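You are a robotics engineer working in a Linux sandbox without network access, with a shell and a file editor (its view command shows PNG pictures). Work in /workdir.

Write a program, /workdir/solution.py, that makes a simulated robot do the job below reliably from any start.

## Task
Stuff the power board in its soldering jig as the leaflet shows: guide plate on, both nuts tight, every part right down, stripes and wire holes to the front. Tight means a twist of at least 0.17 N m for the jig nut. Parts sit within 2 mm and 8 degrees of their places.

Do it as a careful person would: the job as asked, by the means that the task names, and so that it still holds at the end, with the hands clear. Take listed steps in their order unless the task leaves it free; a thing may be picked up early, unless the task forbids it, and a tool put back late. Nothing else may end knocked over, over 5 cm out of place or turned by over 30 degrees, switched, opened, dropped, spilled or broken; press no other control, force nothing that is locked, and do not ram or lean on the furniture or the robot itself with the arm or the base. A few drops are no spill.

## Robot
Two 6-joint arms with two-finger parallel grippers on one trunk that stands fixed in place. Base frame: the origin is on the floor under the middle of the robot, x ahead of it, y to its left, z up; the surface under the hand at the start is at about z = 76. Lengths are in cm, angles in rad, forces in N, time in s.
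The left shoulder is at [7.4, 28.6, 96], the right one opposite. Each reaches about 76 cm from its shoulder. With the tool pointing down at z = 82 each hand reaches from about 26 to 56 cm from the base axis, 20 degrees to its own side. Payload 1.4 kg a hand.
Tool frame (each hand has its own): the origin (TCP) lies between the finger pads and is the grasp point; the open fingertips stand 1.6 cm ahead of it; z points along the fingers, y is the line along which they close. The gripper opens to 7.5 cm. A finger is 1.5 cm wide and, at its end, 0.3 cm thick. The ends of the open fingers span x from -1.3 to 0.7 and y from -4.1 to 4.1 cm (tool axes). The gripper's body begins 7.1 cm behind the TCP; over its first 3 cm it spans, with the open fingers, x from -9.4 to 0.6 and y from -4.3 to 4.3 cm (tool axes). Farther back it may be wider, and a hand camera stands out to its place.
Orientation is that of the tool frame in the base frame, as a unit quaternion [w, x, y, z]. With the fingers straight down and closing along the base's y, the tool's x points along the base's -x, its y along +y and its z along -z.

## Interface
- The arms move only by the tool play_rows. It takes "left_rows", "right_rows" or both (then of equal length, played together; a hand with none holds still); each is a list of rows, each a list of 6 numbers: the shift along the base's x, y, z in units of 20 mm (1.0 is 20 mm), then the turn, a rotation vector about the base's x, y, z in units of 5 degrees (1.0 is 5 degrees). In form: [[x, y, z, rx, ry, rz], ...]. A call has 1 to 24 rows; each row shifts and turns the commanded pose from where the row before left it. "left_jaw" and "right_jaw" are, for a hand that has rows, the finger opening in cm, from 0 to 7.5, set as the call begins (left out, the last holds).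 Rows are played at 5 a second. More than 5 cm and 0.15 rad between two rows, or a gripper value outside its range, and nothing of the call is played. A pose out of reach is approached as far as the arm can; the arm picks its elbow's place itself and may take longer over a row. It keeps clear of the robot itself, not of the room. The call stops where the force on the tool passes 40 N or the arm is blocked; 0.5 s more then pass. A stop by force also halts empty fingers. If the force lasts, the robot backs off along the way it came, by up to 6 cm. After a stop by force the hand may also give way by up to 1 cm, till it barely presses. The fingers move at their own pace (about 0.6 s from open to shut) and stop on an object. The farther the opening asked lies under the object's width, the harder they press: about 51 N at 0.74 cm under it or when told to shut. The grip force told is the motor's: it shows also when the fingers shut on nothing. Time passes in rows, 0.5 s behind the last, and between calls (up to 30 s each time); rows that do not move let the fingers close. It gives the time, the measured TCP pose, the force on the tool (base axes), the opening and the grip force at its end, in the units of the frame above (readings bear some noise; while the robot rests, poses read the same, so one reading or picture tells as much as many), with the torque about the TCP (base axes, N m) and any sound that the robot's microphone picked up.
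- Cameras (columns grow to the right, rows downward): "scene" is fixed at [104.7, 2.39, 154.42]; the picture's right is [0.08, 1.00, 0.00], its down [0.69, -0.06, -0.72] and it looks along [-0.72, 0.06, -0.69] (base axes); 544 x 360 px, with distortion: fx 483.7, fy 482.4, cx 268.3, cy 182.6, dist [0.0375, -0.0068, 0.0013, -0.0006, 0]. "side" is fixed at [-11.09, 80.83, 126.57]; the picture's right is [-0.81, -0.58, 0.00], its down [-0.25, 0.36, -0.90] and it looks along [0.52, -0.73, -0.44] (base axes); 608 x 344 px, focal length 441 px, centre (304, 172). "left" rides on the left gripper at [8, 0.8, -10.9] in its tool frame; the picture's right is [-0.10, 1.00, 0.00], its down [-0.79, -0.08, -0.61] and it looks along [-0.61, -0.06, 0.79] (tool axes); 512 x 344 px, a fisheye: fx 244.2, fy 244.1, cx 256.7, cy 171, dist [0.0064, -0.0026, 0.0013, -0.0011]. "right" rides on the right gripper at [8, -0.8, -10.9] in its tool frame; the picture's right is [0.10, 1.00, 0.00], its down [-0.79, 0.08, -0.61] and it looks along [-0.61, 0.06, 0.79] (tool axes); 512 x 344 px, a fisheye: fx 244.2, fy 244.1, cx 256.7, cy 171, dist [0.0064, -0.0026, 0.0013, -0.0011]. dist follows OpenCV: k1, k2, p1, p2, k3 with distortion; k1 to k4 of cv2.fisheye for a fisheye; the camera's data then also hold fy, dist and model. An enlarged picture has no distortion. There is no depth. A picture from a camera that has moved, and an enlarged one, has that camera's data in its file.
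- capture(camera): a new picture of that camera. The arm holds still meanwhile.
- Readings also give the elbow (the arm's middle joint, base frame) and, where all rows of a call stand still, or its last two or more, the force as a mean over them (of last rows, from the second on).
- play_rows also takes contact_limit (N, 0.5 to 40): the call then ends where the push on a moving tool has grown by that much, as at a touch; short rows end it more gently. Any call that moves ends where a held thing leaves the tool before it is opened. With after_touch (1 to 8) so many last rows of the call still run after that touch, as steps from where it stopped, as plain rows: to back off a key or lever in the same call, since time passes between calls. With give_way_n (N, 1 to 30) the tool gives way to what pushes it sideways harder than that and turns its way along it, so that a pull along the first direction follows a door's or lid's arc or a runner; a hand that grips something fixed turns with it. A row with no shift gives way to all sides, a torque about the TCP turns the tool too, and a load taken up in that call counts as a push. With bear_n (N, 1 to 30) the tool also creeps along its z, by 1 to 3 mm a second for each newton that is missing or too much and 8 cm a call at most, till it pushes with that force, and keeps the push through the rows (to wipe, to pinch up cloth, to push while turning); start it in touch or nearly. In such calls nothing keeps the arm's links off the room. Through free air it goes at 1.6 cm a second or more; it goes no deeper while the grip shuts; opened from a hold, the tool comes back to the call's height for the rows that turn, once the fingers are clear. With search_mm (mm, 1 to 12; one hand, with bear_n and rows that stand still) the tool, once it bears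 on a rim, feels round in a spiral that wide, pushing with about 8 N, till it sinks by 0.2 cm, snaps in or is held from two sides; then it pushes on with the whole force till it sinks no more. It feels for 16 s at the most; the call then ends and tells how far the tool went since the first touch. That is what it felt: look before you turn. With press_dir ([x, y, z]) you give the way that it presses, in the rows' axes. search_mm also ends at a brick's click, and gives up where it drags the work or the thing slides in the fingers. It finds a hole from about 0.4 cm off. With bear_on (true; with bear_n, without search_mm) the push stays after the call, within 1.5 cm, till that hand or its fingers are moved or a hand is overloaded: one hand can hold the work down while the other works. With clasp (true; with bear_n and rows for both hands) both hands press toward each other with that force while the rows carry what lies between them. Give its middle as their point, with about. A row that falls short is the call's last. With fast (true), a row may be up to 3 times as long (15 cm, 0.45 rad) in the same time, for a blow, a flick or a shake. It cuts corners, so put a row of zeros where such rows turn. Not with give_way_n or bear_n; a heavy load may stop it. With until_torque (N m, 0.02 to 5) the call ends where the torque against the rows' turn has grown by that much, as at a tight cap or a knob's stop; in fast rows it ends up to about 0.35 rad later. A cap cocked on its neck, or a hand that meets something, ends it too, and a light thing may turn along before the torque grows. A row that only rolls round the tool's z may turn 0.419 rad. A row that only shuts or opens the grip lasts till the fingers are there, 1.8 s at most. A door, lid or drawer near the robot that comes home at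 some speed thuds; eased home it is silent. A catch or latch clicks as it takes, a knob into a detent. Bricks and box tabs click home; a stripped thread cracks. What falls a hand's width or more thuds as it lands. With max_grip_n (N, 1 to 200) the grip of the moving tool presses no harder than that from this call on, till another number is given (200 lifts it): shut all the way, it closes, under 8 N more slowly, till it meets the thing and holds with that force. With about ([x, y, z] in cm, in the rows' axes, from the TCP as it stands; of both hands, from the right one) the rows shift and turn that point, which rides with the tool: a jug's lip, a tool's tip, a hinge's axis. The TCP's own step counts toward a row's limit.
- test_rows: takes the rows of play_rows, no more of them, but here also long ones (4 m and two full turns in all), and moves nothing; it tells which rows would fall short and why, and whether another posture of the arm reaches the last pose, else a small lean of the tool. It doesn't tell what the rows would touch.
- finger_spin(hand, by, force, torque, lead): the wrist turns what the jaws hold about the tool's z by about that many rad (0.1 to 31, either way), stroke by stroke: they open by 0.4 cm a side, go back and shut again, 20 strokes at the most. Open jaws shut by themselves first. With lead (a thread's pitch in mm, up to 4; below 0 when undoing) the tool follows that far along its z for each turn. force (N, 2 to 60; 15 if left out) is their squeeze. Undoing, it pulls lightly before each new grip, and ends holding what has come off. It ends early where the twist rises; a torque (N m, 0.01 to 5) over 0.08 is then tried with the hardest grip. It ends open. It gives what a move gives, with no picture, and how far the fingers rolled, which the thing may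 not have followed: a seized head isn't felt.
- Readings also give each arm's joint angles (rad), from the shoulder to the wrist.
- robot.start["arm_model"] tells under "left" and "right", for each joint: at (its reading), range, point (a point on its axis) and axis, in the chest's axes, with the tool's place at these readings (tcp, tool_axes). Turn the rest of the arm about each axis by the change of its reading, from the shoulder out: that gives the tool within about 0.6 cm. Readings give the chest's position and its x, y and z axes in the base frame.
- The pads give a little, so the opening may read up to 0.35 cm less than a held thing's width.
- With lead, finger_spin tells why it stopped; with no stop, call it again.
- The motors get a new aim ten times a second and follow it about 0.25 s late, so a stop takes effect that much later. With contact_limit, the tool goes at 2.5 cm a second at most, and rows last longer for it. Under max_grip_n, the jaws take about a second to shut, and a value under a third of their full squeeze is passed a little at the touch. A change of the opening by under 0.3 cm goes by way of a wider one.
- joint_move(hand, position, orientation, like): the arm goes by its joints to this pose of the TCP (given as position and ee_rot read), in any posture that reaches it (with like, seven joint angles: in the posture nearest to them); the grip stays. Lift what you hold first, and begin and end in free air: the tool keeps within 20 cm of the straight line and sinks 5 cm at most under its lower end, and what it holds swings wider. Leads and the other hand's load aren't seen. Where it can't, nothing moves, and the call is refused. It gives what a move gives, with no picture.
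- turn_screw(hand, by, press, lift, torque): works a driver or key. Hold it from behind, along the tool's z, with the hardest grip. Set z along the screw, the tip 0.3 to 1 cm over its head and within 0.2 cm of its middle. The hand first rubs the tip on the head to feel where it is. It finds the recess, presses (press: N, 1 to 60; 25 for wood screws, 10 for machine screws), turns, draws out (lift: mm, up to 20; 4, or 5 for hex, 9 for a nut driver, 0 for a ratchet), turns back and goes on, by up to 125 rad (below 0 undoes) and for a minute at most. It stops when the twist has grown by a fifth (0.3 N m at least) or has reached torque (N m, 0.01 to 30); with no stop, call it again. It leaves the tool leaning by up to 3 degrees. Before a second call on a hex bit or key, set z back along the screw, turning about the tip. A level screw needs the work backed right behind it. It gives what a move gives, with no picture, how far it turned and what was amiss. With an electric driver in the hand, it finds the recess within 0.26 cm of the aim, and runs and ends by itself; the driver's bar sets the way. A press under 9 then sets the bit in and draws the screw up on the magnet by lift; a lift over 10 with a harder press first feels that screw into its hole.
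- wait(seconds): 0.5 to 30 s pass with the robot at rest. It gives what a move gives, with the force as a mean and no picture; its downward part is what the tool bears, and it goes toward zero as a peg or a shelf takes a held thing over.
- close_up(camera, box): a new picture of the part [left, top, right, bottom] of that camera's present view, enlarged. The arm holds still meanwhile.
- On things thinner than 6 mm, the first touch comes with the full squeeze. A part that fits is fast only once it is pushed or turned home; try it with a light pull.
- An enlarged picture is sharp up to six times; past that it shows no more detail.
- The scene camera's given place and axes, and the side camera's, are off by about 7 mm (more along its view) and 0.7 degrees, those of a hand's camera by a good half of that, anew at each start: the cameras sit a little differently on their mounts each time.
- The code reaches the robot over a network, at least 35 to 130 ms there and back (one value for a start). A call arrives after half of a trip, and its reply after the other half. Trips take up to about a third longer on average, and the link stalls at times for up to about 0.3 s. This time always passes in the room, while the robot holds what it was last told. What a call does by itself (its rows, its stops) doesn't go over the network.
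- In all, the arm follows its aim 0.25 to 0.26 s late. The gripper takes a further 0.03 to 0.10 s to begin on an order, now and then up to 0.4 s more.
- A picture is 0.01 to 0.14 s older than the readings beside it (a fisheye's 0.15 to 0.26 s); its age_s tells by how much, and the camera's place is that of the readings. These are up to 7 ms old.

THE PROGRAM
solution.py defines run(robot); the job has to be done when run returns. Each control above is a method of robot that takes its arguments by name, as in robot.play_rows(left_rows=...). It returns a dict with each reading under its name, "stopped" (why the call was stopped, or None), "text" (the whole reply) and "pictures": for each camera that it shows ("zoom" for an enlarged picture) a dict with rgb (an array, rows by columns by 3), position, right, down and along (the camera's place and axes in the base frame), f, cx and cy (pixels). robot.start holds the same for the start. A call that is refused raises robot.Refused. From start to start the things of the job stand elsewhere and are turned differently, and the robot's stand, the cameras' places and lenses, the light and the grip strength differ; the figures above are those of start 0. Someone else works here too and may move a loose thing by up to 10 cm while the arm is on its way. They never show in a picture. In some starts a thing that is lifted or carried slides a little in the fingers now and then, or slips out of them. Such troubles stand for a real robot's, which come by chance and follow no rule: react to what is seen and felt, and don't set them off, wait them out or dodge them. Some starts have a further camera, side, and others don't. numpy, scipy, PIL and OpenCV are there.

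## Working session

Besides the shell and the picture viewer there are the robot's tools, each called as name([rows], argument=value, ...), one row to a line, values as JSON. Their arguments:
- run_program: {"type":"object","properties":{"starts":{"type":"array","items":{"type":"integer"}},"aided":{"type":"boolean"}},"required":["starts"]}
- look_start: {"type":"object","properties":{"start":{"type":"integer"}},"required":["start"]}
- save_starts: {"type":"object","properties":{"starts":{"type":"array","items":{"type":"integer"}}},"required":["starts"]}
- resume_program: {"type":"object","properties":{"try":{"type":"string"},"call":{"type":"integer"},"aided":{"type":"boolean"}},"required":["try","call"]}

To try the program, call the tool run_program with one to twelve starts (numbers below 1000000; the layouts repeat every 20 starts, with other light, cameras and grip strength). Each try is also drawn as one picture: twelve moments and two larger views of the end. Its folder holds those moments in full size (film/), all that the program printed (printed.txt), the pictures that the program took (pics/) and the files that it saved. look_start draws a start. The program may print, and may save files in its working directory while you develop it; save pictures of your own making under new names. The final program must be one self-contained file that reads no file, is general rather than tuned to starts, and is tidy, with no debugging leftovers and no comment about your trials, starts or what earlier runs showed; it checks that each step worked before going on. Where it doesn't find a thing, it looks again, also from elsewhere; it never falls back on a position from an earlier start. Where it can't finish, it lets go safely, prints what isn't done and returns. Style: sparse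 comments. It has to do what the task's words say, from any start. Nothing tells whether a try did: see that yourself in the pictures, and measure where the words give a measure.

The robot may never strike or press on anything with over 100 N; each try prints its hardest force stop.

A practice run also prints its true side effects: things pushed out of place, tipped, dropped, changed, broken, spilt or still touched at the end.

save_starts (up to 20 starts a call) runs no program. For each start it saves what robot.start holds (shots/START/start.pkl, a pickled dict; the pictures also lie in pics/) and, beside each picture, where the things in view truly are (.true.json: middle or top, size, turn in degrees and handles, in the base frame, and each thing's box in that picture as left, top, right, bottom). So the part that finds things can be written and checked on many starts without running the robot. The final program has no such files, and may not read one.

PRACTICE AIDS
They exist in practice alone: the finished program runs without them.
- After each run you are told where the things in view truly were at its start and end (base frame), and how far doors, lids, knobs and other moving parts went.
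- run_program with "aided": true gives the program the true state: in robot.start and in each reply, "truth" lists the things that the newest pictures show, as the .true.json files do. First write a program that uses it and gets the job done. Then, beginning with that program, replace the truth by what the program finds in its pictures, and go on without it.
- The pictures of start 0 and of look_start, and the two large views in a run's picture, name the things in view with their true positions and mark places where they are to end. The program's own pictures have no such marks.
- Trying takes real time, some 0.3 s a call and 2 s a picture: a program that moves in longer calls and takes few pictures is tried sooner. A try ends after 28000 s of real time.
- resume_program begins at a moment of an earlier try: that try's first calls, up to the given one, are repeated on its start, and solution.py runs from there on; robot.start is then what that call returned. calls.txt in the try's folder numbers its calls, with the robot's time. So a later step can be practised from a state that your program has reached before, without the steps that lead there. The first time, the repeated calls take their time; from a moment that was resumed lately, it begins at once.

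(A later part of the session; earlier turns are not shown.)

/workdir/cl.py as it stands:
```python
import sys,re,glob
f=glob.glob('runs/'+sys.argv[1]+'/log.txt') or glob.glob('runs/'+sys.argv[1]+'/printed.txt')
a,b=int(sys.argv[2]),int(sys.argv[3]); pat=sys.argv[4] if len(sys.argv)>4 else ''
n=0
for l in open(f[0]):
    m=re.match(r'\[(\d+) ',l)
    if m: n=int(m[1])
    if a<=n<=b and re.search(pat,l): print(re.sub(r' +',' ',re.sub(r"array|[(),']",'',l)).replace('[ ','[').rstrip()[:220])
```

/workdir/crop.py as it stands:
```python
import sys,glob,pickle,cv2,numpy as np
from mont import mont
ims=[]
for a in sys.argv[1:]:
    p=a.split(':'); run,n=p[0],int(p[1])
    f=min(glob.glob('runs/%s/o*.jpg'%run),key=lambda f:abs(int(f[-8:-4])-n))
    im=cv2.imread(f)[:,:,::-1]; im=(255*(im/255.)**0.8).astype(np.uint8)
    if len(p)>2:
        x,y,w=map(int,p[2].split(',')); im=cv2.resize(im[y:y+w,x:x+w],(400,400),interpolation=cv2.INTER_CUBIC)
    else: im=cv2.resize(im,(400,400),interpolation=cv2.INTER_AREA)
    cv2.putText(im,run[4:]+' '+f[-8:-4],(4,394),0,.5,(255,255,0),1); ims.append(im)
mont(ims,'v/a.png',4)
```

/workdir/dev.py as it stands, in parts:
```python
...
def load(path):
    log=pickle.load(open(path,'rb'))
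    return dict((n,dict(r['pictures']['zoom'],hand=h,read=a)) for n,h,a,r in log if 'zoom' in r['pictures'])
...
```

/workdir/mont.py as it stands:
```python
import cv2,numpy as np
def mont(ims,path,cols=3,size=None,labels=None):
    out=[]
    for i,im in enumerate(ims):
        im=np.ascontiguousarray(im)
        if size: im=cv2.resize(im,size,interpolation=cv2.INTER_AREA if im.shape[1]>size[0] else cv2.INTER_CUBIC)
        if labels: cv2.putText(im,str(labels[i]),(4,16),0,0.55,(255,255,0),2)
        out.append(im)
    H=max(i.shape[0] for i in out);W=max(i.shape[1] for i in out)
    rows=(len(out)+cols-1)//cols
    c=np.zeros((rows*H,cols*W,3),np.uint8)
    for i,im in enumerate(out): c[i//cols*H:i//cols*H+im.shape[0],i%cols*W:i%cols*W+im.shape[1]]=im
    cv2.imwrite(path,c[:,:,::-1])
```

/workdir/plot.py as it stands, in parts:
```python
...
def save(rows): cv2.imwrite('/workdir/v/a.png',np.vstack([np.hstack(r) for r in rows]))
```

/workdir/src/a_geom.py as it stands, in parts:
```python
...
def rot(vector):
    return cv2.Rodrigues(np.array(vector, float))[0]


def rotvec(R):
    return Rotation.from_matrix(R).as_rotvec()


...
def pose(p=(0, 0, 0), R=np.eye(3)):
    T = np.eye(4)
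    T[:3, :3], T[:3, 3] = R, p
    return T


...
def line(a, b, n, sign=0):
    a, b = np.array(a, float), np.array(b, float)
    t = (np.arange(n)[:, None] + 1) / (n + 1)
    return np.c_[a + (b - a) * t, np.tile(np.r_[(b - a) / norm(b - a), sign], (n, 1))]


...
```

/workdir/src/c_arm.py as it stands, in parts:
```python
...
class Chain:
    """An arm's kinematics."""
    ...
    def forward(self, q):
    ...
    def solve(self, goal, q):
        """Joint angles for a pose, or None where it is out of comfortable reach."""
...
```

```bash
cd /workdir && python cl.py 026_start20 0 900 'STEP|TROUBLE|lower_in|seen_down|best_way|turning|firm|CALL.*stop'; echo; python cl.py 026_start21 0 1000 'STEP|TROUBLE|lower_in|seen_down|best_way|turning|firm'
```

```text
[0 0s] STEP finding the jig
[18 27s] STEP board
[37 59s] STEP guide plate
[80 125s] STEP nut 11.4 1.8
[89 143s] turning_room right 18 95 -30
[224 367s] firm_stroke False
[230 380s] firm_stroke True
[233 384s] STEP nut -11.4 0.0
[233 384s] turning_room left 10 95 -125
[315 543s] firm_stroke False
[323 564s] firm_stroke True
[326 568s] STEP two-way terminal -7.2 -5.1
[326 568s] best_way 12 left [29.23 10.81 78.47]
[330 574s] TROUBLE a two-way terminal isnt where it was
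[343 598s] best_way 12 left [38.61 -8.63 79.66]
[369 639s] lower_in np.True_ 13 False
[373 642s] seen_down True 1
[373 642s] STEP three-way terminal -2.4 -5.1
[378 654s] best_way 30 left [38.97 -15.02 79.63]
[404 695s] lower_in False 14 False
[415 711s] lower_in False 10 False
[427 728s] lower_in False 11 False
[439 745s] lower_in False 11 False
[452 762s] lower_in np.True_ 12 True
[456 766s] seen_down True 1
[456 766s] STEP three-way terminal 2.4 -5.1
[456 766s] best_way 15 right [39.32 -21.84 79.75]
[482 802s] lower_in np.True_ 16 False
[486 807s] seen_down True 1
[486 807s] STEP three-way terminal 7.2 -5.1
[486 807s] best_way 12 right [39.61 -27.85 79.78]
[503 834s] lower_in np.True_ 9 False
[507 838s] seen_down True 1
[507 838s] STEP relay -8.0 -2.2
[507 838s] best_way 18 left [43.28 -8.44 79.52]
[527 873s] lower_in np.True_ 10 False
[531 877s] seen_down True 1
[531 877s] STEP relay -4.4 -2.2
[531 877s] best_way 39 left [43.62 -14.84 79.52]
[550 907s] lower_in np.False_ 10 False
[560 922s] lower_in np.True_ 9 False
[564 925s] seen_down True 1
[564 925s] STEP relay 4.4 -2.2
[564 925s] best_way 15 right [43.95 -21.68 79.61]
[586 959s] lower_in np.True_ 12 False
[590 964s] seen_down True 1
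[590 964s] STEP relay 8.0 -2.2
[590 964s] best_way 12 right [44.22 -27.64 79.72]
[611 994s] lower_in np.True_ 13 False
[615 999s] seen_down True 1
[615 999s] STEP small capacitor 4.4 1.0
[615 999s] best_way 21 right [49. -21.45 79.92]
[643 1035s] lower_in np.True_ 19 False
[647 1039s] seen_down True 1
[647 1039s] STEP small capacitor 7.8 1.0
[647 1039s] best_way 15 right [49.33 -27.46 79.85]
[671 1073s] lower_in np.True_ 15 False
[675 1077s] seen_down True 1
[675 1077s] STEP film capacitor -8.0 0.6
[675 1077s] best_way 30 left [48.03 -8.22 79.74]
[701 1119s] lower_in np.True_ 11 False
[705 1122s] seen_down True 1
[705 1122s] STEP film capacitor -4.2 0.6
[705 1122s] best_way 48 left [48.37 -14.54 79.7 ]
[726 1152s] lower_in np.True_ 12 False
[730 1156s] seen_down True 1
[730 1156s] STEP ring choke -2.0 4.8
[730 1156s] best_way 45 right [53.95 -14.78 80.65]
[754 1194s] lower_in np.True_ 14 False
[758 1198s] seen_down True 1
[758 1198s] STEP transformer -7.2 4.0
[758 1198s] TROUBLE no arm reaches both a transformer and its window
[758 1198s] TROUBLE no arm reaches both a transformer and its window
[758 1198s] TROUBLE no arm reaches both a transformer and its window
[758 1198s] TROUBLE no arm reaches both a transformer and its window
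[758 1198s] TROUBLE no arm reaches both a transformer and its window
[758 1198s] TROUBLE no arm reaches both a transformer and its window
[758 1198s] STEP large capacitor 3.0 4.5
[764 1211s] best_way 33 right [54.25 -21.14 80.92]
[782 1238s] lower_in False 9 False
[793 1254s] lower_in np.True_ 10 False
[797 1258s] seen_down True 1
[797 1258s] STEP large capacitor 7.4 4.5
[797 1258s] best_way 24 right [54.53 -27.26 80.92]
[816 1288s] lower_in np.True_ 10 False
[819 1292s] CALL play_rows {} [stops so far: 1 the hardest at 40 N stopped in row 3 right hand: the force on the tool passed its limit at 40 N the readings are from after the stop; the commanded pose is now the measured 
[822 1294s] seen_down True 3

[0 0s] STEP finding the jig
[18 25s] STEP board
[41 59s] STEP guide plate
[72 110s] STEP nut 11.4 1.8
[81 126s] turning_room right 25 95 -35
[253 387s] firm_stroke False
[262 405s] firm_stroke False
[269 415s] firm_stroke False
[277 427s] firm_stroke True
[280 431s] STEP nut -11.4 0.0
[280 431s] turning_room left 10 95 -120
[370 595s] firm_stroke True
[373 599s] STEP two-way terminal -7.2 -5.1
[376 606s] best_way 12 left [37.2 -8.32 80.13]
[396 639s] lower_in np.True_ 9 False
[400 642s] seen_down True 1
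[400 642s] STEP three-way terminal -2.4 -5.1
[400 642s] best_way 33 left [36.94 -14.67 80.21]
[418 670s] lower_in np.True_ 9 False
[422 673s] seen_down True 1
[422 673s] STEP three-way terminal 2.4 -5.1
[422 673s] best_way 15 right [36.67 -21.42 79.92]
[450 710s] lower_in np.True_ 16 False
[454 714s] seen_down True 1
[454 714s] STEP three-way terminal 7.2 -5.1
[454 714s] best_way 12 right [36.43 -27.37 80.06]
[471 740s] lower_in np.True_ 9 False
[475 744s] seen_down True 1
[475 744s] STEP relay -8.0 -2.2
[475 744s] best_way 21 left [41.79 -8.42 79.93]
[496 780s] lower_in np.False_ 12 False
[506 793s] lower_in np.False_ 9 False
[520 810s] lower_in np.False_ 13 False
[531 824s] lower_in np.False_ 10 False
[543 840s] lower_in np.False_ 11 True
[553 854s] lower_in np.False_ 9 False
[567 871s] lower_in np.False_ 13 False
[580 888s] lower_in np.False_ 12 False
[584 892s] seen_down True 1
[584 892s] STEP relay -4.4 -2.2
[584 892s] best_way 42 left [41.51 -14.85 80.05]
[602 921s] lower_in np.True_ 10 False
[606 925s] seen_down True 1
[606 925s] STEP relay 4.4 -2.2
[606 925s] best_way 18 right [41.27 -21.62 79.88]
[630 961s] lower_in np.True_ 14 False
[634 965s] seen_down True 1
[634 965s] STEP relay 8.0 -2.2
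[634 965s] best_way 12 right [41.01 -27.58 80.02]
[656 995s] lower_in np.True_ 12 False
[660 999s] seen_down True 1
[660 999s] STEP small capacitor 4.4 1.0
[660 999s] best_way 24 right [46.31 -21.82 80.3 ]
[690 1036s] lower_in np.False_ 21 False
[706 1056s] lower_in np.False_ 15 False
[723 1077s] lower_in np.True_ 16 False
[727 1081s] seen_down True 1
[727 1081s] STEP small capacitor 7.8 1.0
[727 1081s] best_way 18 right [46.05 -27.83 80.27]
[748 1111s] lower_in np.True_ 13 False
[752 1115s] seen_down True 1
[752 1115s] STEP film capacitor -8.0 0.6
[752 1115s] best_way 33 left [46.57 -8.66 80.1 ]
[774 1152s] lower_in np.True_ 12 False
[778 1155s] seen_down True 1
[778 1155s] STEP film capacitor -4.2 0.6
[778 1155s] best_way 51 left [46.36 -15. 79.98]
[802 1190s] lower_in np.False_ 14 False
[816 1209s] lower_in np.True_ 13 False
[822 1215s] seen_down True 3
[822 1215s] STEP ring choke -2.0 4.8
[822 1215s] best_way 48 right [51.96 -15.61 80.81]
[842 1247s] lower_in np.True_ 11 False
[846 1251s] seen_down True 1
[846 1251s] STEP transformer -7.2 4.0
[850 1258s] best_way 42 left [51.99 -8.86 81.04]
[876 1297s] lower_in np.True_ 13 False
[880 1300s] seen_down True 1
[880 1300s] STEP large capacitor 3.0 4.5
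[887 1312s] best_way 36 right [51.51 -22.03 81.34]
[910 1344s] lower_in np.True_ 12 False
[914 1348s] seen_down True 1
[914 1348s] STEP large capacitor 7.4 4.5
[914 1348s] best_way 27 right [51.23 -27.9 81.28]
[932 1375s] lower_in np.True_ 9 False
[936 1379s] seen_down True 1
```

```bash
cd /workdir && python cl.py 026_start20 0 900 'take_stock' | cut -c1-400; grep take_stock runs/026_start20/log.txt | tail -3 | sed 's/array//g;s/  */ /g' | cut -c1-1200; python cl.py 026_start20 815 823; grep -h "stops so far" runs/026_start20/log.txt | cut -c1-700
```

```text
[92 152s] take_stock [nut [-3.94 -10.63 -1.35] nut [4.08 -10.59 -1.53] two-w [-1.46 -17.12 -1.18]]
[233 384s] take_stock 0
[326 568s] take_stock 0
[343 598s] take_stock [relay [18.47 -4.08 -0.13] two-w [18.43 -8.76 0.01] three [24.83 -8.72 -0.03] relay [24.89 -4.07 -0.14] film [24.83 0.69 0.05] trans [18.1 6.37 1.06]]
[378 654s] take_stock [relay [18.47 -4.08 -0.13] three [24.83 -8.72 -0.03] relay [24.89 -4.07 -0.14] film [24.83 0.69 0.05] trans [18.1 6.37 1.06] three [31.66 -8.71 0.1 ] relay [31.73 -4.08 -0.05] small [31.76 0.97 0.27
[456 766s] take_stock 0
[486 807s] take_stock 0
[507 838s] take_stock 0
[531 877s] take_stock 0
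[564 925s] take_stock 0
[590 964s] take_stock 0
[615 999s] take_stock 0
[647 1039s] take_stock 0
[675 1077s] take_stock 0
[705 1122s] take_stock 0
[730 1156s] take_stock 0
[758 1198s] take_stock 0
[758 1198s] take_stock 0
[758 1198s] take_stock 0
[758 1198s] take_stock 0
[758 1198s] take_stock 0
[758 1198s] take_stock 0
[764 1211s] take_stock [trans [18.1 6.37 1.06] large [31.72 6.23 1.26] large [37.85 6.2 1.27]]
[797 1258s] take_stock 0
[758 1198s] take_stock 0
[764 1211s] take_stock [('trans', ([18.1 , 6.37, 1.06])), ('large', ([31.72, 6.23, 1.26])), ('large', ([37.85, 6.2 , 1.27]))]
[797 1258s] take_stock 0
[815 1286s] bear 2 F [-8.7 -8.5 -1.8] Tz -0.01 None
[816 1288s] held_off [0.06 0.02 -0.05 -0.15 -0.27 0.3 ]
[816 1288s] creep [0.06 0.02 -0.05 -0.15 -0.27 0.3 ] F [-5.7 -5. 6.7]
[816 1288s] held_off [0.06 0.02 -0.25 -0.15 -0.27 0.3 ]
[816 1288s] held_off [0.06 0.02 -0.25 -0.15 -0.27 0.3 ]
[816 1288s] held_off [0.06 0.02 -0.25 -0.15 -0.27 0.3 ]
[816 1288s] lower_in np.True_ 10 False
[817 1289s] go right [50.52 2.97 82.43] miss [-0.04 -0.04 -0.06 -0.08 0.09 -0. ]
[818 1291s] grip 3.16 3.19 0.1
[819 1292s] CALL play_rows {} [stops so far: 1 the hardest at 40 N stopped in row 3 right hand: the force on the tool passed its limit at 40 N the readings are from after the stop; the commanded pose is now the measured 
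[819 1292s] go right [50.56 3.01 84.99] miss [0.45 0.42 3.58 0.16 -0.18 0. ]
[820 1292s] anchor False
[820 1292s] sunkfit large capacitor False 0.55 36
[821 1294s] go right [50.11 2.59 83.91] miss [0.13 0.08 0.27 0.34 -0.38 0.01]
[822 1294s] observe right [0.02 -0.06 -0.03 -0.06 0.04 -0.02] 53
[822 1294s] anchor True
[822 1294s] sunkfit large capacitor [0.19 0.01 0.12 0.01 0.04 -0.55] 0.70 46
[822 1294s] seen_down True 3
[823 1299s] go right [26. -44. 95.] miss [0.1 -0.18 -0.54 0.18 -0.33 0.37]
[823 1299s] END wall 4385
[819 1292s] CALL play_rows {} ['stops so far: 1, the hardest at 40 N', 'stopped in row 3 (right hand): the force on the tool passed its limit at 40 N (the readings are from after the stop); the commanded pose is now the measured one']
```

```bash
cd /workdir && python cl.py 026_start21 81 280 | grep -v -E "anchor|\] go |observe" | cut -c1-150
```

```text
[81 126s] turning_room right 25 95 -35
[84 135s] take_stock [nut [-3.92 -10.67 -1.34] nut [4.08 -10.63 -1.45]]
[87 144s] sight_small nut [[4.06 -10.6 -1.48 0. 0. 0. ]]
[89 146s] sight_small nut [[4.05 -10.59 -1.47 0. 0. -0. ]]
[91 149s] settle True 1 [-0.09 0.03 -0.07 -0.15 0.06 0.18]
[92 150s] grip 0 2.35 58.4
[94 152s] load nut True [0. 0.1 0.02 0.83 0.06 -0. ] 0.81 61
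[96 156s] load nut True [0. 0.02 -0.04 0.1 -0.11 0. ] 0.89 62
[97 158s] settle True 0 [-0.02 0.03 -0.13 0.09 -0.3 -0.3 ]
[98 158s] load nut False [0. 0.08 -0.04 -0.01 -0.01 0. ] 0.89 62
[100 160s] settle True 2 [0.01 -0. 0.05 0.28 -0.29 0.39]
[101 160s] load nut False [0. 0.03 -0.02 0.01 -0.07 0. ] 0.87 61
[102 162s] dip 1.4
[103 166s] bear 6 F [13.2 5.7 -1.3] Tz 0.05 None
[104 171s] bear 12 F [-8.6 -10.2 0. ] Tz 0.09 None
[105 173s] bear 1 F [4.4 2. -7.6] Tz 0.08 None
[105 173s] held_off [-0.07 0.13 -0.12 -0.52 -0.92 -0.28]
[106 174s] bear 1 F [8.4 3.5 -3.5] Tz 0.11 None
[107 175s] grip 4.4 4.38 0.1
[108 178s] bear 8 F [-0.5 0.9 4.3] Tz -0.1 None
[112 181s] settle False 3 [1.02 0.96 0.17 1.65 -0.46 1.17]
[112 181s] regrip 1.9351723671010177
[113 182s] grip 2.1 2.08 0.0
[114 185s] bear 10 F [-11.1 -7.9 -0.1] Tz 0.07 None
[114 185s] twist 130 np.float64129.41120302620365 0.07 0.1
[115 186s] grip 4.4 4.39 0.1
[116 189s] bear 8 F [-6.1 -2.6 1.4] Tz -0.13 None
[119 191s] settle True 2 [0.13 0.01 0.01 0.12 -0.53 -0.4 ]
[119 191s] regrip 1.9740573685190554
[120 192s] grip 2.1 2.33 22.6
[121 195s] bear 10 F [-7.8 -7.9 0.3] Tz 0.13 None
[121 195s] twist 130 np.float64129.18908456406402 0.13 21.5
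[122 196s] grip 4.4 4.44 0.2
[123 199s] bear 8 F [-6.5 -2. 1.2] Tz -0.1 None
[127 202s] settle False 3 [0.22 0.1 0.06 0.41 -0.41 -0.52]
[127 202s] regrip 1.944729763455996
[128 203s] grip 2.1 2.32 21.6
[129 206s] bear 10 F [-9. -8.5 0.3] Tz 0.13 None
[129 206s] twist 130 np.float64128.53951431247694 0.13 21.1
[130 207s] grip 4.4 4.41 0.1
[131 210s] bear 8 F [-6.1 -1.8 0.5] Tz -0.1 None
[134 212s] settle True 2 [0.02 -0.01 -0.14 0.16 0.01 0.1 ]
[134 212s] regrip 1.911734999598238
[135 213s] grip 2.1 2.34 21.8
[136 216s] bear 10 F [-10.4 -9.5 0.6] Tz 0.12 None
[136 216s] twist 130 np.float64128.86005828874804 0.12 20.5
[137 218s] grip 4.4 4.42 0.1
[138 220s] bear 8 F [-8.3 -3. 4.3] Tz -0.09 None
[142 224s] settle False 3 [-0.78 -0.39 -0.95 -2.06 3.27 0.52]
[142 224s] regrip 1.8902920297614259
[143 225s] grip 2.1 2.08 0.0
[144 228s] bear 10 F [-7.7 -8.3 0.5] Tz 0.08 None
[144 228s] twist 130 np.float64128.97522057435953 0.08 0.6
[145 229s] grip 4.4 4.4 0.1
[146 231s] bear 8 F [-4. -1.6 1.5] Tz -0.09 None
[150 235s] settle False 3 [0.81 0.26 0.55 0.4 -1.48 -0.06]
[150 235s] regrip 1.886085735627148
[151 236s] grip 2.1 2.43 32.6
[152 239s] bear 10 F [-7.9 -7.8 0.1] Tz 0.14 None
[152 239s] twist 130 np.float64128.80357833161796 0.14 33.1
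[153 240s] grip 4.4 4.43 0.0
[154 242s] bear 8 F [-6.5 -2.9 1.3] Tz -0.11 None
[158 246s] settle True 3 [0.09 0.04 -0.13 0.33 -0.1 -0.21]
[158 246s] regrip 1.8425099369288063
[159 247s] grip 2.1 2.31 21.5
[160 250s] bear 10 F [-9.5 -9. -0.8] Tz 0.09 None
[160 250s] twist 130 np.float64128.72395175270748 0.09 21.9
[161 251s] grip 4.4 4.41 0.0
[162 254s] bear 8 F [-5.8 -0.9 1.6] Tz -0.09 None
[166 257s] settle False 3 [0.7 0.37 0.73 0.51 -0.48 0.28]
[166 257s] regrip 1.8150760338798904
[167 258s] grip 2.1 2.42 27.4
[168 261s] bear 10 F [-9.3 -7.8 0.2] Tz 0.12 None
[168 261s] twist 130 np.float64128.42946509274117 0.12 27.2
[169 262s] grip 4.4 4.39 0.0
[170 265s] bear 8 F [-4.2 -1.2 1. ] Tz -0.11 None
[174 268s] settle False 3 [-0.26 -0.13 -0.44 0.02 0.34 -0.19]
[174 268s] regrip 1.780364405225427
[175 269s] grip 2.1 2.32 20.4
[176 272s] bear 10 F [-9. -7.7 -0.3] Tz 0.14 None
[176 272s] twist 130 np.float64128.81846962830392 0.14 20.3
[177 273s] grip 4.4 4.41 0.0
[178 276s] bear 8 F [-2.2 -0.4 1.5] Tz -0.09 None
[182 279s] settle False 3 [0.28 0.15 0.21 0.26 -0.52 -0.3 ]
[182 279s] regrip 1.7521512677009525
[183 280s] grip 2.1 2.32 22.2
[184 283s] bear 10 F [-8.6 -7.5 0.1] Tz 0.14 None
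[184 283s] twist 130 np.float64128.73315101430495 0.14 23.1
[185 285s] grip 4.4 4.44 0.0
[186 287s] bear 8 F [-6.5 -2. 0.9] Tz -0.09 None
[187 287s] settle True 0 [0.02 0.08 0.09 0.13 -0.18 0.21]
[187 287s] regrip 1.7218729983986378
[188 289s] grip 2.1 2.38 27.3
[189 292s] bear 10 F [-9. -8.8 -1. ] Tz 0.13 None
[189 292s] twist 130 np.float64128.86940789786897 0.13 26.8
[190 293s] grip 4.4 4.37 0.0
[191 296s] bear 8 F [-3.1 -1.1 0.9] Tz -0.1 None
[195 299s] settle True 3 [-0.04 -0. -0.06 0.14 -0.08 -0.2 ]
[195 299s] regrip 1.6843179635400958
[196 300s] grip 2.1 2.4 27.7
[197 303s] bear 10 F [-6. -6.1 -0.7] Tz 0.12 None
[197 303s] twist 130 np.float64128.50089853001833 0.12 28.3
[198 305s] grip 4.4 4.37 0.0
[199 307s] bear 8 F [-5.9 -3.8 2.9] Tz -0.07 None
[203 310s] settle False 3 [1.09 0.78 0.37 1.05 -0.49 0.92]
[203 310s] regrip 1.6501135933448268
[204 312s] grip 2.1 2.12 1.4
[205 314s] bear 10 F [-9.9 -9.4 1. ] Tz 0.1 None
[205 314s] twist 130 np.float64129.29212559781087 0.1 0.3
[206 316s] grip 4.4 4.37 0.0
[207 318s] bear 8 F [-6.5 -2.1 1.3] Tz -0.09 None
[211 322s] settle True 3 [0.05 0.01 -0.05 0.09 0.13 -0.13]
[211 322s] regrip 1.6463435132480413
[212 323s] grip 2.1 2.33 27.1
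[213 326s] bear 10 F [-9.2 -9.7 0. ] Tz 0.11 None
[213 326s] twist 130 np.float64128.75249930538956 0.11 26.5
[214 327s] grip 4.4 4.38 0.1
[215 329s] bear 8 F [-4.4 -0.7 1.5] Tz -0.1 None
[219 333s] settle False 3 [-0.24 -0.09 -0.24 -0.1 -0.06 0.05]
[219 333s] regrip 1.6055058160861932
[220 334s] grip 2.1 2.38 28.1
[221 337s] bear 10 F [-8.6 -8.5 0.5] Tz 0.12 None
[221 337s] twist 130 np.float64128.78257549427315 0.12 28.4
[222 338s] grip 4.4 4.41 0.0
[223 340s] bear 8 F [-1.7 -0.7 2.1] Tz -0.08 None
[227 344s] settle True 3 [-0.04 -0.04 0.09 -0.06 0.31 -0.03]
[227 344s] regrip 1.5768134228083852
[228 345s] grip 2.1 2.35 22.4
[229 348s] bear 10 F [-10.8 -9.7 -0.1] Tz 0.11 None
[229 348s] twist 130 np.float64128.80611165398233 0.11 21.8
[230 349s] grip 4.4 4.44 0.0
[231 352s] bear 8 F [-8.7 -3. 3.8] Tz -0.1 None
[235 355s] settle False 3 [1.03 0.97 0.21 1.72 -0.65 1.01]
[235 355s] regrip 1.5446242600009725
[236 356s] grip 2.1 2.05 0.1
[237 359s] bear 10 F [-12.3 -13.3 4.8] Tz 0.13 None
[237 359s] twist 130 np.float64128.48156668470168 0.13 0.1
[238 360s] grip 4.4 4.31 0.0
[239 363s] bear 8 F [-6.9 -1.5 1.6] Tz -0.12 None
[243 366s] settle True 3 [0.17 0.04 -0.08 0.27 -0.02 -0.13]
[243 366s] regrip 1.4882638202136746
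[244 367s] grip 2.1 2.35 26.1
[245 370s] bear 10 F [-8.2 -8. 1.3] Tz 0.09 None
[245 370s] twist 130 np.float64128.8656891741459 0.09 24.5
[246 371s] grip 4.4 4.41 0.0
[247 374s] bear 8 F [-0.3 0.3 2.7] Tz -0.06 None
[250 376s] settle True 2 [-0.03 0.04 0.12 -0.17 0.62 0.26]
[250 376s] regrip 1.4514396703577006
[251 378s] grip 1.75 2.38 57.0
[252 383s] bear 22 F [-8.5 -8.2 0.5] Tz 0.17 None
[252 383s] twist 85 np.float6484.30546829825869 0.17 56.6
[253 387s] bear 14 F [-11.2 -11.3 -0.3] Tz 0.06 None
[253 387s] twist np.float6445.69453170174131 np.float6445.59674600775912 0.06 57.1
[253 387s] firm_stroke False
[254 388s] grip 4.4 4.37 0.0
[255 391s] bear 8 F [-4.1 -0.4 1.7] Tz -0.09 None
[259 395s] settle False 3 [0.39 0.3 0.32 1.09 -1.06 -0.04]
[259 395s] regrip 1.418093527617657
[260 396s] grip 1.75 2.32 56.6
[261 402s] bear 22 F [-8.1 -6.1 0.5] Tz 0.13 None
[261 402s] twist 85 np.float6484.40853691676472 0.13 55.8
[262 405s] bear 14 F [-10.3 -9.8 0.8] Tz 0.17 None
[262 405s] twist np.float6445.59146308323528 np.float6445.10902509586785 0.17 55.6
[262 405s] firm_stroke False
[263 407s] grip 4.4 4.38 0.0
[264 410s] bear 8 F [-6.7 -1.1 4.9] Tz -0.09 None
[268 413s] settle False 3 [-0.77 -0.54 -0.94 -2.23 3.16 0. ]
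[268 413s] regrip 1.4148674617039205
[269 415s] grip 1.75 1.76 0.1
[269 415s] firm_stroke False
[270 416s] grip 4.4 4.35 0.8
[271 417s] bear 3 F [2.4 0.3 4.6] Tz -0.11 None
[275 421s] settle False 3 [0.82 0.34 0.33 0.79 -1.33 -0.11]
[275 421s] regrip 1.401645520113263
[276 422s] grip 1.75 2.39 57.2
[277 427s] bear 22 F [-7.7 -8.1 3. ] Tz 0.57 None
[277 427s] twist 85 np.float6482.2317022185677 0.57 53.1
[277 427s] firm_stroke True
[279 430s] grip 4.32 4.3 0.1
[280 431s] STEP nut -11.4 0.0
[280 431s] turning_room left 10 95 -120
[280 431s] take_stock 0
```

```bash
cd /workdir && cat > mv.py <<'E'
import sys,pickle,numpy as np
np.set_printoptions(linewidth=220,suppress=True,precision=0)
M=pickle.load(open('runs/%s/moves.pkl'%sys.argv[1],'rb')); a,b=int(sys.argv[2]),int(sys.argv[3])
for n,side,q,c,cm,q2,band,free,tool,rd,fn in M:
    if a<=n<=b:
        i=lambda v: ' '.join('%5d'%x for x in np.round(v*1000))
        mot=np.array(rd[9:])[[0,1,3,4,5,6]]
        print(n,fn[:6].ljust(6),len(cm),'q',i(q2),'| dq',i(q2-q),'| cmd-q',i(cm[-1]-q2),'| sl0',i(c-q),'| F',np.array(rd[:3]))
        if len(sys.argv)>4: print('    band',i(band))
E
python mv.py 026_start20 816 823; python mv.py 026_start21 104 120 b;  python mv.py 026_start21 136 152
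```

```text
816 creep  6 q   669  1038   878   862  1793   615 | dq     0     3     0    -2     0     0 | cmd-q     0    68    18     6   -13     3 | sl0     7    45   -10    95    19   -18 | F [-6. -5.  7.]
817 follow 1 q   669  1038   876   862  1793   615 | dq     0     0    -2     0     0     0 | cmd-q     0    37    20     6   -13     3 | sl0     0    68    18     6   -13     3 | F [2. 2. 7.]
818 grip   3 q   669  1038   876   862  1793   615 | dq     0     0     0     0     0     0 | cmd-q     0    37    20     6   -13     3 | sl0     0    37    20     6   -13     3 | F [3. 2. 1.]
819 follow 5 q   669  1016   960   804  1793   615 | dq     0   -22    84   -58     0     0 | cmd-q     0   -26  -183   167   -13     2 | sl0     0    37    20     6   -13     3 | F [-6. -5. -2.]
821 follow 5 q   669  1002   896   891  1793   615 | dq     0   -14   -64    87     0     0 | cmd-q    -1   -42   -20    15     0    -1 | sl0     0     0     0     0     0     0 | F [ 0. -0. -5.]
823 follow 15 q  -557   -91  2015  1193  1576  -504 | dq -1226 -1093  1119   302  -217 -1119 | cmd-q   -15    24    -5    -5    11   -30 | sl0    -1   -37   -21    20     0    -1 | F [-3.  3. -4.]
104 follow 13 q   636  1007   926  1098  1903  1237 | dq   112   120  -231   255   718  2129 | cmd-q    14    15    47   -16    13    22 | sl0     7   -21    32    33   -13     8 | F [ -9. -10.   0.]
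    band     9    33    20    20    17    15
105 follow 5 q   638  1006   924  1098  1906  1246 | dq     2    -1    -1     0     3     9 | cmd-q    12   -93    65   -70    34    13 | sl0    14    15    47   -16    13    22 | F [ 4.  2. -8.]
    band     9    34    20    20    17    15
106 follow 4 q   638  1006   924  1098  1908  1246 | dq     0     0     0     0     2     0 | cmd-q    12   -68    78   -62    19    11 | sl0    12   -93    65   -70    34    13 | F [ 8.  4. -4.]
    band     9    34    20    20    17    15
107 grip   2 q   645  1006   924  1098  1913  1246 | dq     7     0     0     0     5     0 | cmd-q     5   -68    78   -62    14    11 | sl0    12   -68    78   -62    19    11 | F [ 7.  5. -2.]
    band     9    34    20    20    17    15
108 follow 10 q   514   913  1086   877  1124 -1088 | dq  -131   -93   162  -221  -789 -2334 | cmd-q    -9    45    22    33   -13   -17 | sl0     5   -68    78   -62    14    11 | F [-0.  1.  4.]
    band     9    34    20    20    17    15
110 settle 2 q   514   911  1092   877  1124 -1088 | dq     0    -2     5     0     0     0 | cmd-q    -4    25    47    57    26    20 | sl0    -9    45    20    33   -17   -16 | F [10.  5.  6.]
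    band     9    33    20    20    17    15
111 settle 2 q   514   897  1118   865  1124 -1088 | dq     0   -14    27   -12     0     0 | cmd-q    -2    26    37    71    35    24 | sl0    -4    25    33    39    26    20 | F [12.  5.  6.]
    band     9    33    20    20    17    15
112 settle 2 q   514   885  1172   903  1154 -1074 | dq     0   -12    54    38    30    14 | cmd-q    -1    25     9     8    13    17 | sl0    -2    26    31    39    34    24 | F [1. 1. 3.]
    band     9    33    20    20    17    15
113 grip   2 q   513   885  1172   950  1184 -1068 | dq    -1     0     0    47    30     6 | cmd-q     0    25    12   -28   -14     9 | sl0    -1    25    12    19    16    15 | F [ 0. -0.  2.]
    band     9    33    20    19    17    15
114 follow 11 q   660   933  1096   957  1823  1296 | dq   147    48   -76     7   639  2365 | cmd-q    12   141  -237   158    43    25 | sl0     0    25    12   -28   -14     9 | F [-11.  -8.  -0.]
    band     9    33    20    19    17    15
115 grip   2 q   660   935  1096   966  1824  1310 | dq     0     2     0     9     1    13 | cmd-q    12   139  -237   149    42    12 | sl0    12   141  -237   158    43    25 | F [-10. -10.  -0.]
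    band     9    33    20    19    17    15
116 follow 10 q   514   934  1110   945  1139 -1092 | dq  -146    -1    13   -21  -685 -2401 | cmd-q    -9    27    -3   -34   -28   -16 | sl0    12   139  -237   149    42    12 | F [-6. -3.  1.]
    band     9    33    20    19    17    15
118 settle 2 q   514   934  1082   950  1124 -1094 | dq     0     0   -28     5   -15    -2 | cmd-q    -4    14   -27   -15    -6    -6 | sl0    -9    27    -3   -20   -18   -15 | F [-7. -4. -2.]
    band     9    33    20    20    17    15
119 settle 2 q   511   934  1076   950  1124 -1100 | dq    -3     0    -6     0     0    -7 | cmd-q   -10     7   -20   -25    -8   -12 | sl0    -4    14   -20   -15   -15    -6 | F [-8. -4. -1.]
    band     9    33    20    20    17    15
120 grip   2 q   511   934  1076   950  1124 -1100 | dq     0     0     0     0     0     0 | cmd-q    -9     7   -20   -25    -8   -15 | sl0    -9     7   -20   -25    -8   -15 | F [-8. -2. -0.]
    band     9    33    20    20    17    15
136 follow 11 q   645  1012   918  1104  1919  1223 | dq   132    87  -171   170   786  2314 | cmd-q     6     1    45   -34    21    33 | sl0    -2    10   -19     8    19   -18 | F [-10. -10.   1.]
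137 grip   2 q   645  1014   914  1109  1920  1234 | dq     0     2    -4     5     1    11 | cmd-q     6    -1    49   -39    20    22 | sl0     6     1    45   -34    21    33 | F [2. 3. 0.]
138 follow 10 q   509   910  1096   888  1127 -1084 | dq  -136  -104   182  -221  -793 -2318 | cmd-q    -6    49    15    22   -16   -24 | sl0     6    -1    49   -39    20    22 | F [-8. -3.  4.]
140 settle 2 q   509   906  1104   881  1125 -1084 | dq     0    -4     9    -7    -2     0 | cmd-q    11    28    44    37    -6    -9 | sl0    -9    49    20    22   -17   -19 | F [7. 2. 5.]
141 settle 2 q   509   899  1118   872  1125 -1084 | dq     0    -7    14    -9     0     0 | cmd-q    13    21    49    53    -3    -5 | sl0    11    28    31    37    -6    -9 | F [12.  4.  7.]
142 settle 2 q   510   880  1154   844  1125 -1084 | dq     1   -19    36   -28     0     0 | cmd-q    15    30    33    71    23    19 | sl0    13    21    38    39    -3    -5 | F [11.  4.  5.]
143 grip   2 q   517   878  1154   870  1125 -1078 | dq     7    -2     0    26     0     7 | cmd-q     8    32    29    13    23    12 | sl0    15    30    29    39    23    19 | F [7. 2. 6.]
144 follow 11 q   646   886  1132   960  1903  1237 | dq   129     8   -23    90   778  2314 | cmd-q    10   166  -267   195    74    27 | sl0     8    32    29    13    23    12 | F [-8. -8.  0.]
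145 grip   2 q   648   888  1132   981  1924  1250 | dq     2     2     0    21    21    14 | cmd-q     8   164  -267   174    53    13 | sl0    10   166  -267   195    74    27 | F [-7. -7. -0.]
146 follow 10 q   513   923  1122   945  1139 -1094 | dq  -135    35   -10   -36  -785 -2344 | cmd-q   -10    37   -11   -35   -28   -16 | sl0     8   164  -267   174    53    13 | F [-4. -2.  2.]
148 settle 2 q   513   923  1122   944  1137 -1094 | dq     0     0     0    -1    -2     0 | cmd-q    -4    17   -41   -36   -24    -8 | sl0    -9    33   -20   -20   -18   -15 | F [-6. -2. -1.]
149 settle 2 q   513   923  1086   944  1120 -1094 | dq     0     0   -35     0   -17     0 | cmd-q    -2     8   -27   -52   -14    -4 | sl0    -4    17   -40   -36   -24    -8 | F [-8. -4. -2.]
150 settle 2 q   513   923  1122   933  1121 -1094 | dq     0     0    35   -11     1     0 | cmd-q    -1     4    -1   -46    25    -2 | sl0    -2     8   -23   -39   -17    -4 | F [6. 4. 2.]
151 grip   2 q   513   923  1126   895  1135 -1096 | dq     0     0     5   -38    14    -2 | cmd-q    -1     4    -6     6    11     0 | sl0    -1     4    -1   -32    25    -2 | F [4. 2. 1.]
152 follow 11 q   648   937  1100   938  1917  1223 | dq   135    14   -26    43   782  2318 | cmd-q     6    92  -137   124    25    33 | sl0    -1     4    -6     6    11     0 | F [-8. -8.  0.]
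```

```bash
cd /workdir && cat > k1.py <<'E'
import sys,pickle,glob,numpy as np
exec(''.join(open(f).read() for f in sorted(glob.glob('/workdir/src/*.py'))))
np.set_printoptions(linewidth=220,suppress=True,precision=2)
run=sys.argv[1]; st=int(run.split('start')[1])
S=pickle.load(open('shots/%d/start.pkl'%(st%20),'rb'))
chest=pose(S["chest position"], rot(rotvec(np.array(S["chest axes"]).T)))
ch={a:Chain(S['arm_model'][a],chest) for a in('left','right')}
print(ch['right'].limits.T)
M=pickle.load(open('runs/%s/moves.pkl'%run,'rb')); a,b=int(sys.argv[2]),int(sys.argv[3])
C={}
i=lambda v: ' '.join('%4d'%x for x in np.round(v*1000))
for n,side,q,c,cm,q2,band,free,tool,rd,fn in M:
    K=ch[side]; A=K.forward(c)[0]; B=K.forward(cm[-1])[0]
    if side not in C: C[side]=A
    C[side]=pose(C[side][:3,3]+B[:3,3]-A[:3,3], B[:3,:3]@A[:3,:3].T@C[side][:3,:3])
    mot=np.array(rd[9:])[[0,1,3,4,5,6]]; F=K.forward(mot)[0]; d=np.array(rd[6:9])-F[:3,3]
    if a<=n<=b:
        dr=K.solve(C[side],mot); dr2=K.solve(pose(-d)@C[side],mot)
        print(n,fn[:6].ljust(6),'dq',i(q2-q),'|bel',i(cm[-1]-q2),'|dead',dr is not None and i(dr-q2),'| read-FK',d, 'C-B',C[side][:3,3]-B[:3,3])
E
python k1.py 026_start21 90 122; ls shots
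```

```text
[[-2.58 -1.54  0.03 -1.54  0.03 -2.06]
 [ 3.02  2.06  3.05  1.54  3.11  2.06]]
90 follow dq    2   28   28  -60    0    0 |bel   11   30   19  -14  -22   15 |dead    9   28   17  -23  -11   11 | read-FK [-0.03 -0.02 -0.05] C-B [0.42 0.05 0.18]
91 settle dq    0    0    1    1   -6    0 |bel    6   14    8   19  -26  -19 |dead    3   13    7   11  -16  -23 | read-FK [0.05 0.   0.01] C-B [0.4  0.03 0.15]
92 grip   dq    0    0    0    0    0   -7 |bel    6   14    8   19  -19  -12 |dead    3   13    7   11  -16  -16 | read-FK [-0.01 -0.01 -0.01] C-B [0.31 0.1  0.14]
93 follow dq    0  -92 -110  199   -3   -4 |bel    4  -37  -16   25  -14  -10 |dead    1  -38  -19   17  -11  -14 | read-FK [ 0.02 -0.06 -0.05] C-B [0.31 0.1  0.14]
95 follow dq -399  190 -323  151 -676 -1769 |bel   -2   27  -21   12  -13  -22 |dead   -8   36  -47   30  -23  -21 | read-FK [0.03 0.05 0.03] C-B [0.24 0.02 0.28]
97 follow dq    0   14   35  -57    0  -21 |bel   -7   27   34  -32   20  -10 |dead   -7   29   10  -21   12  -13 | read-FK [0.01 0.03 0.03] C-B [0.31 0.36 0.58]
99 settle dq    0    0    0   -2    0   -2 |bel   -4   15   13  -10   24  -17 |dead   -3   14   -4   -7   17  -14 | read-FK [ 0.02 -0.07 -0.05] C-B [0.26 0.34 0.51]
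100 settle dq    0    0    0    0    6   16 |bel   -2    8    6   -5   24   11 |dead   -1    7  -10   -2   17   14 | read-FK [ 0.02 -0.06 -0.03] C-B [0.26 0.34 0.51]
102 dip    dq    0   26    0   -9   -1    0 |bel    0   35    0    9    1    0 |dead    1   33  -15   12    0    1 | read-FK [ 0.03 -0.01 -0.02] C-B [0.32 0.26 0.49]
103 follow dq    1   -8   18  -15   -1    0 |bel    7  -21   32   33  -13    8 |dead    8  -23   17   36  -15    9 | read-FK [ 0.04 -0.    0.01] C-B [0.32 0.26 0.49]
104 follow dq  112  120 -231  255  718 2129 |bel   14   15   47  -16   13   22 |dead   18   45  -29   37   25   23 | read-FK [0.01 0.   0.  ] C-B [0.32 0.26 0.49]
105 follow dq    2   -1   -1    0    3    9 |bel   12  -93   65  -70   34   13 |dead   16  -61  -14  -16   47   15 | read-FK [ 0.05 -0.06 -0.02] C-B [0.32 0.26 0.49]
106 follow dq    0    0    0    0    2    0 |bel   12  -68   78  -62   19   11 |dead   17  -38    3   -9   31   13 | read-FK [ 0.05 -0.02 -0.01] C-B [0.32 0.26 0.49]
107 grip   dq    7    0    0    0    5    0 |bel    5  -68   78  -62   14   11 |dead   10  -38    3   -9   26   13 | read-FK [ 0.05 -0.04 -0.01] C-B [0.32 0.26 0.49]
108 follow dq -131  -93  162 -221 -789 -2334 |bel   -9   45   22   33  -13  -17 |dead   -9   44    6   36  -18  -16 | read-FK [-0.07  0.01 -0.06] C-B [0.32 0.26 0.49]
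110 settle dq    0   -2    5    0    0    0 |bel   -4   25   47   57   26   20 |dead   -4   23   33   60   26   19 | read-FK [ 0.01 -0.03  0.  ] C-B [0.3  0.2  0.43]
111 settle dq    0  -14   27  -12    0    0 |bel   -2   26   37   71   35   24 |dead   -2   25   38   92   34   24 | read-FK [0.03 0.03 0.01] C-B [-0.46 -0.22  0.03]
112 settle dq    0  -12   54   38   30   14 |bel   -1   25    9    8   13   17 |dead   -1   24   16   59   13   17 | read-FK [ 0.02 -0.01  0.01] C-B [-1.3  -0.7  -0.17]
113 grip   dq   -1    0    0   47   30    6 |bel    0   25   12  -28  -14    9 |dead    0   24   16   12  -17   11 | read-FK [ 0.01  0.01 -0.04] C-B [-1.01 -0.46 -0.07]
114 follow dq  147   48  -76    7  639 2365 |bel   12  141 -237  158   43   25 |dead    8   33  -27   22   18   30 | read-FK [-0.04 -0.05 -0.1 ] C-B [-1.01 -0.46 -0.07]
115 grip   dq    0    2    0    9    1   13 |bel   12  139 -237  149   42   12 |dead    8   31  -27   13   17   17 | read-FK [ 0.04 -0.01  0.  ] C-B [-1.01 -0.46 -0.07]
116 follow dq -146   -1   13  -21 -685 -2401 |bel   -9   27   -3  -34  -28  -16 |dead   -8   26    0    9  -29  -16 | read-FK [-0.04  0.02 -0.05] C-B [-1.01 -0.46 -0.07]
118 settle dq    0    0  -28    5  -15   -2 |bel   -4   14  -27  -15   -6   -6 |dead   -4   12  -25   15  -18   -6 | read-FK [0.01 0.07 0.01] C-B [-0.77 -0.17 -0.01]
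119 settle dq   -3    0   -6    0    0   -7 |bel  -10    7  -20  -25   -8  -12 |dead  -10    5  -25    5  -10  -12 | read-FK [-0.02 -0.   -0.  ] C-B [-0.52 -0.21  0.14]
120 grip   dq    0    0    0    0    0    0 |bel   -9    7  -20  -25   -8  -15 |dead  -10    5  -25    5  -10  -12 | read-FK [ 0.04  0.01 -0.01] C-B [-0.51 -0.25  0.14]
121 follow dq  128  -19   34  -13  784 2316 |bel   11   86 -121  104   29   32 |dead    9   31  -24   43   16   37 | read-FK [-0.01  0.05  0.04] C-B [-0.51 -0.25  0.14]
122 grip   dq    2    0    0   18    2   18 |bel    9   86 -121   86   27   14 |dead    7   31  -24   25   14   19 | read-FK [ 0.08 -0.01  0.02] C-B [-0.51 -0.25  0.14]
0
1
10
11
12
13
14
15
16
17
18
19
2
3
4
5
6
7
8
9
```

```bash
cd /workdir && python cl.py 026_start21 107 119; python crop.py 026_start21:109 026_start21:117 026_start21:139 026_start21:147; python - <<'E'
import pickle,numpy as np
np.set_printoptions(linewidth=220,suppress=True,precision=2)
M=pickle.load(open('/workdir/runs/026_start21/moves.pkl','rb'))
for m in M:
    if 103<=m[0]<=120: print(m[0],m[-1],m[8][:3,3],m[8][:3,2],np.array(m[9][:9]))
E
```

```text
[107 175s] grip 4.4 4.38 0.1
[108 178s] bear 8 F [-0.5 0.9 4.3] Tz -0.1 None
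[109 178s] observe right [-0.02 0.11 0.12 0.19 -0.13 -0. ] 322
[109 178s] anchor True
[112 181s] settle False 3 [1.02 0.96 0.17 1.65 -0.46 1.17]
[112 181s] regrip 1.9351723671010177
[113 182s] grip 2.1 2.08 0.0
[114 185s] bear 10 F [-11.1 -7.9 -0.1] Tz 0.07 None
[114 185s] twist 130 np.float64129.41120302620365 0.07 0.1
[115 186s] grip 4.4 4.39 0.1
[116 189s] bear 8 F [-6.1 -2.6 1.4] Tz -0.13 None
[117 189s] observe right [0.03 0.16 0.01 0.04 -0.13 0.06] 192
[117 189s] anchor True
[119 191s] settle True 2 [0.13 0.01 0.01 0.12 -0.53 -0.4 ]
[119 191s] regrip 1.9740573685190554
103 follow [47.83 -2.41 82.86] [ 0.05  0.4  -0.91] [13.2   5.7  -1.3  -0.03  0.37  0.05 48.05 -1.94 82.91]
104 follow [47.48 -1.25 82.88] [ 0.3  -0.26 -0.92] [ -8.6  -10.2    0.     0.24   0.18   0.09  47.54  -1.06  82.54]
105 follow [47.51 -1.15 82.94] [ 0.31 -0.26 -0.92] [ 4.4   2.   -7.6   0.23  0.18  0.08 47.65 -0.99 82.79]
106 follow [47.53 -1.18 82.95] [ 0.31 -0.26 -0.92] [ 8.4   3.5  -3.5   0.13  0.18  0.11 47.64 -1.   82.73]
107 grip [47.38 -0.95 82.95] [ 0.31 -0.26 -0.91] [ 7.2   4.7  -2.    0.05  0.11  0.06 47.49 -0.8  82.74]
108 follow [49.27 -1.59 83.72] [ 0.03  0.45 -0.89] [-0.5   0.9   4.3  -0.06 -0.06 -0.1  49.49 -1.31 83.64]
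110 settle [49.15 -1.54 83.8 ] [ 0.03  0.45 -0.89] [ 9.9   5.3   6.4   0.02  0.15  0.06 49.43 -1.37 83.64]
111 settle [48.87 -1.69 83.76] [ 0.03  0.45 -0.89] [11.5   5.2   6.4   0.02  0.13  0.05 49.18 -1.49 83.61]
112 settle [46.99 -3.26 82.63] [-0.02  0.4  -0.92] [ 1.    0.7   3.    0.16 -0.14  0.13 47.1  -3.04 82.44]
113 grip [46.22 -4.28 82.49] [-0.04  0.35 -0.94] [ 0.2  -0.5   1.6  -0.03 -0.16  0.07 46.51 -4.3  82.23]
114 follow [45.83  0.79 82.07] [ 0.3  -0.16 -0.94] [-11.1   -7.9   -0.1    0.13   0.01   0.07  45.76   0.91  81.67]
115 grip [45.68  0.68 81.95] [ 0.29 -0.17 -0.94] [-10.1   -9.5   -0.3    0.08   0.01   0.09  45.69   0.83  81.66]
116 follow [47.1  -3.   81.87] [-0.05  0.4  -0.92] [-6.1  -2.6   1.4  -0.09 -0.11 -0.13 47.42 -2.78 81.72]
118 settle [47.64 -2.28 82.64] [-0.04  0.42 -0.91] [-7.4  -4.1  -2.3  -0.07 -0.07 -0.08 47.96 -2.17 82.69]
119 settle [47.9  -2.33 82.81] [-0.03  0.42 -0.91] [-7.7  -3.7  -1.2  -0.06  0.   -0.06 48.2  -2.28 82.84]
120 grip [47.9  -2.33 82.81] [-0.03  0.42 -0.91] [-8.1  -2.3  -0.3   0.05 -0.2   0.01 48.39 -2.25 82.83]
```

View /workdir/v/a.png

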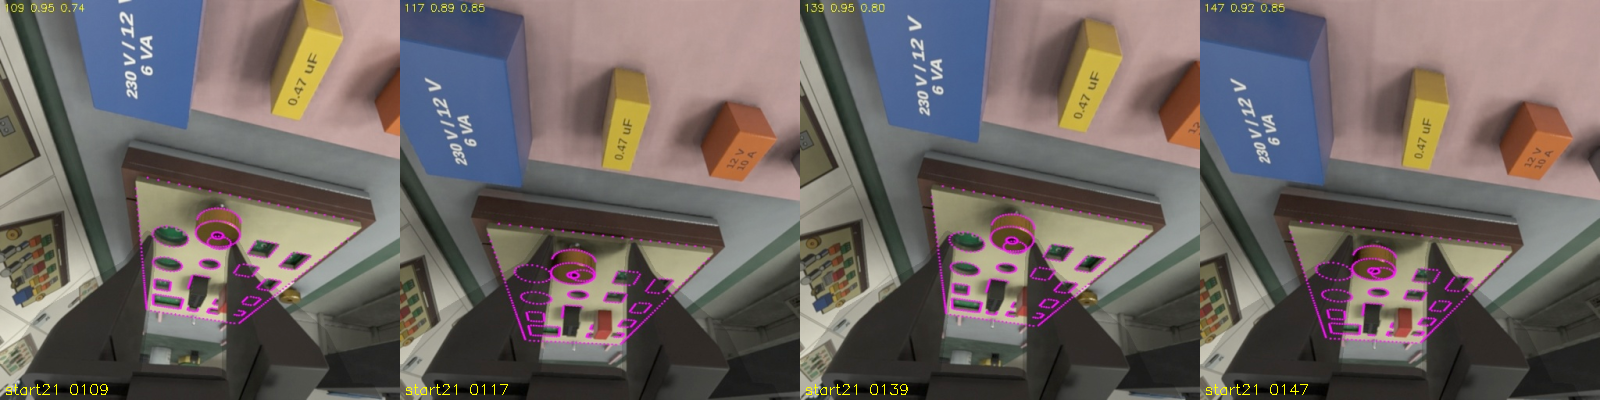

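```bash
cd /workdir && cat > k2.py <<'E'
import sys,pickle,glob,numpy as np
exec(''.join(open(f).read() for f in sorted(glob.glob('/workdir/src/*.py'))))
from PIL import Image, ImageDraw
np.set_printoptions(linewidth=220,suppress=True,precision=1)
def load(run):
    st=int(run.split('start')[1])
    S=pickle.load(open('shots/%d/start.pkl'%(st%20),'rb'))
    chest=pose(S["chest position"], rot(rotvec(np.array(S["chest axes"]).T)))
    ch={a:Chain(S['arm_model'][a],chest) for a in('left','right')}
    return ch,pickle.load(open('runs/%s/moves.pkl'%run,'rb'))
if __name__=='__main__':
    im=Image.new('RGB',(1600,1000),'white'); d=ImageDraw.Draw(im)
    for col,(run,side) in enumerate([(r,s) for r in sys.argv[1:] for s in('left','right')]):
        ch,M=load(run); K=ch[side]; C=None; k=0; N=sum(m[1]==side for m in M)
        for n,s,q,c,cm,q2,band,free,tool,rd,fn in M:
            if s!=side: continue
            A=K.forward(c)[0]; B=K.forward(cm[-1])[0]
            if C is None: C=A
            C=pose(C[:3,3]+B[:3,3]-A[:3,3], B[:3,:3]@A[:3,:3].T@C[:3,:3]); k+=1
            dr=K.solve(C,q2)
            if dr is None or not free: continue
            prev=cm[-3] if len(cm)>2 else q
            for j in range(6):
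                way=np.sign(cm[-1][j]-q2[j])
                if (q2[j]-q[j])*way>0.004:
                    x=col*400+k/N*390; y=83+166*j-(dr[j]-q2[j])*1000
                    d.ellipse([x-1.5,y-1.5,x+1.5,y+1.5],fill='red' if way>0 else 'blue')
        for j in range(6): d.line([col*400,83+166*j,col*400+390,83+166*j],fill='grey'); d.line([0,166*j,1600,166*j],fill='black')
        d.text((col*400+5,2),run+side,fill='black')
    im.save('v/a.png')
E
python k2.py 026_start20 026_start21
```

```text
(no output)
```

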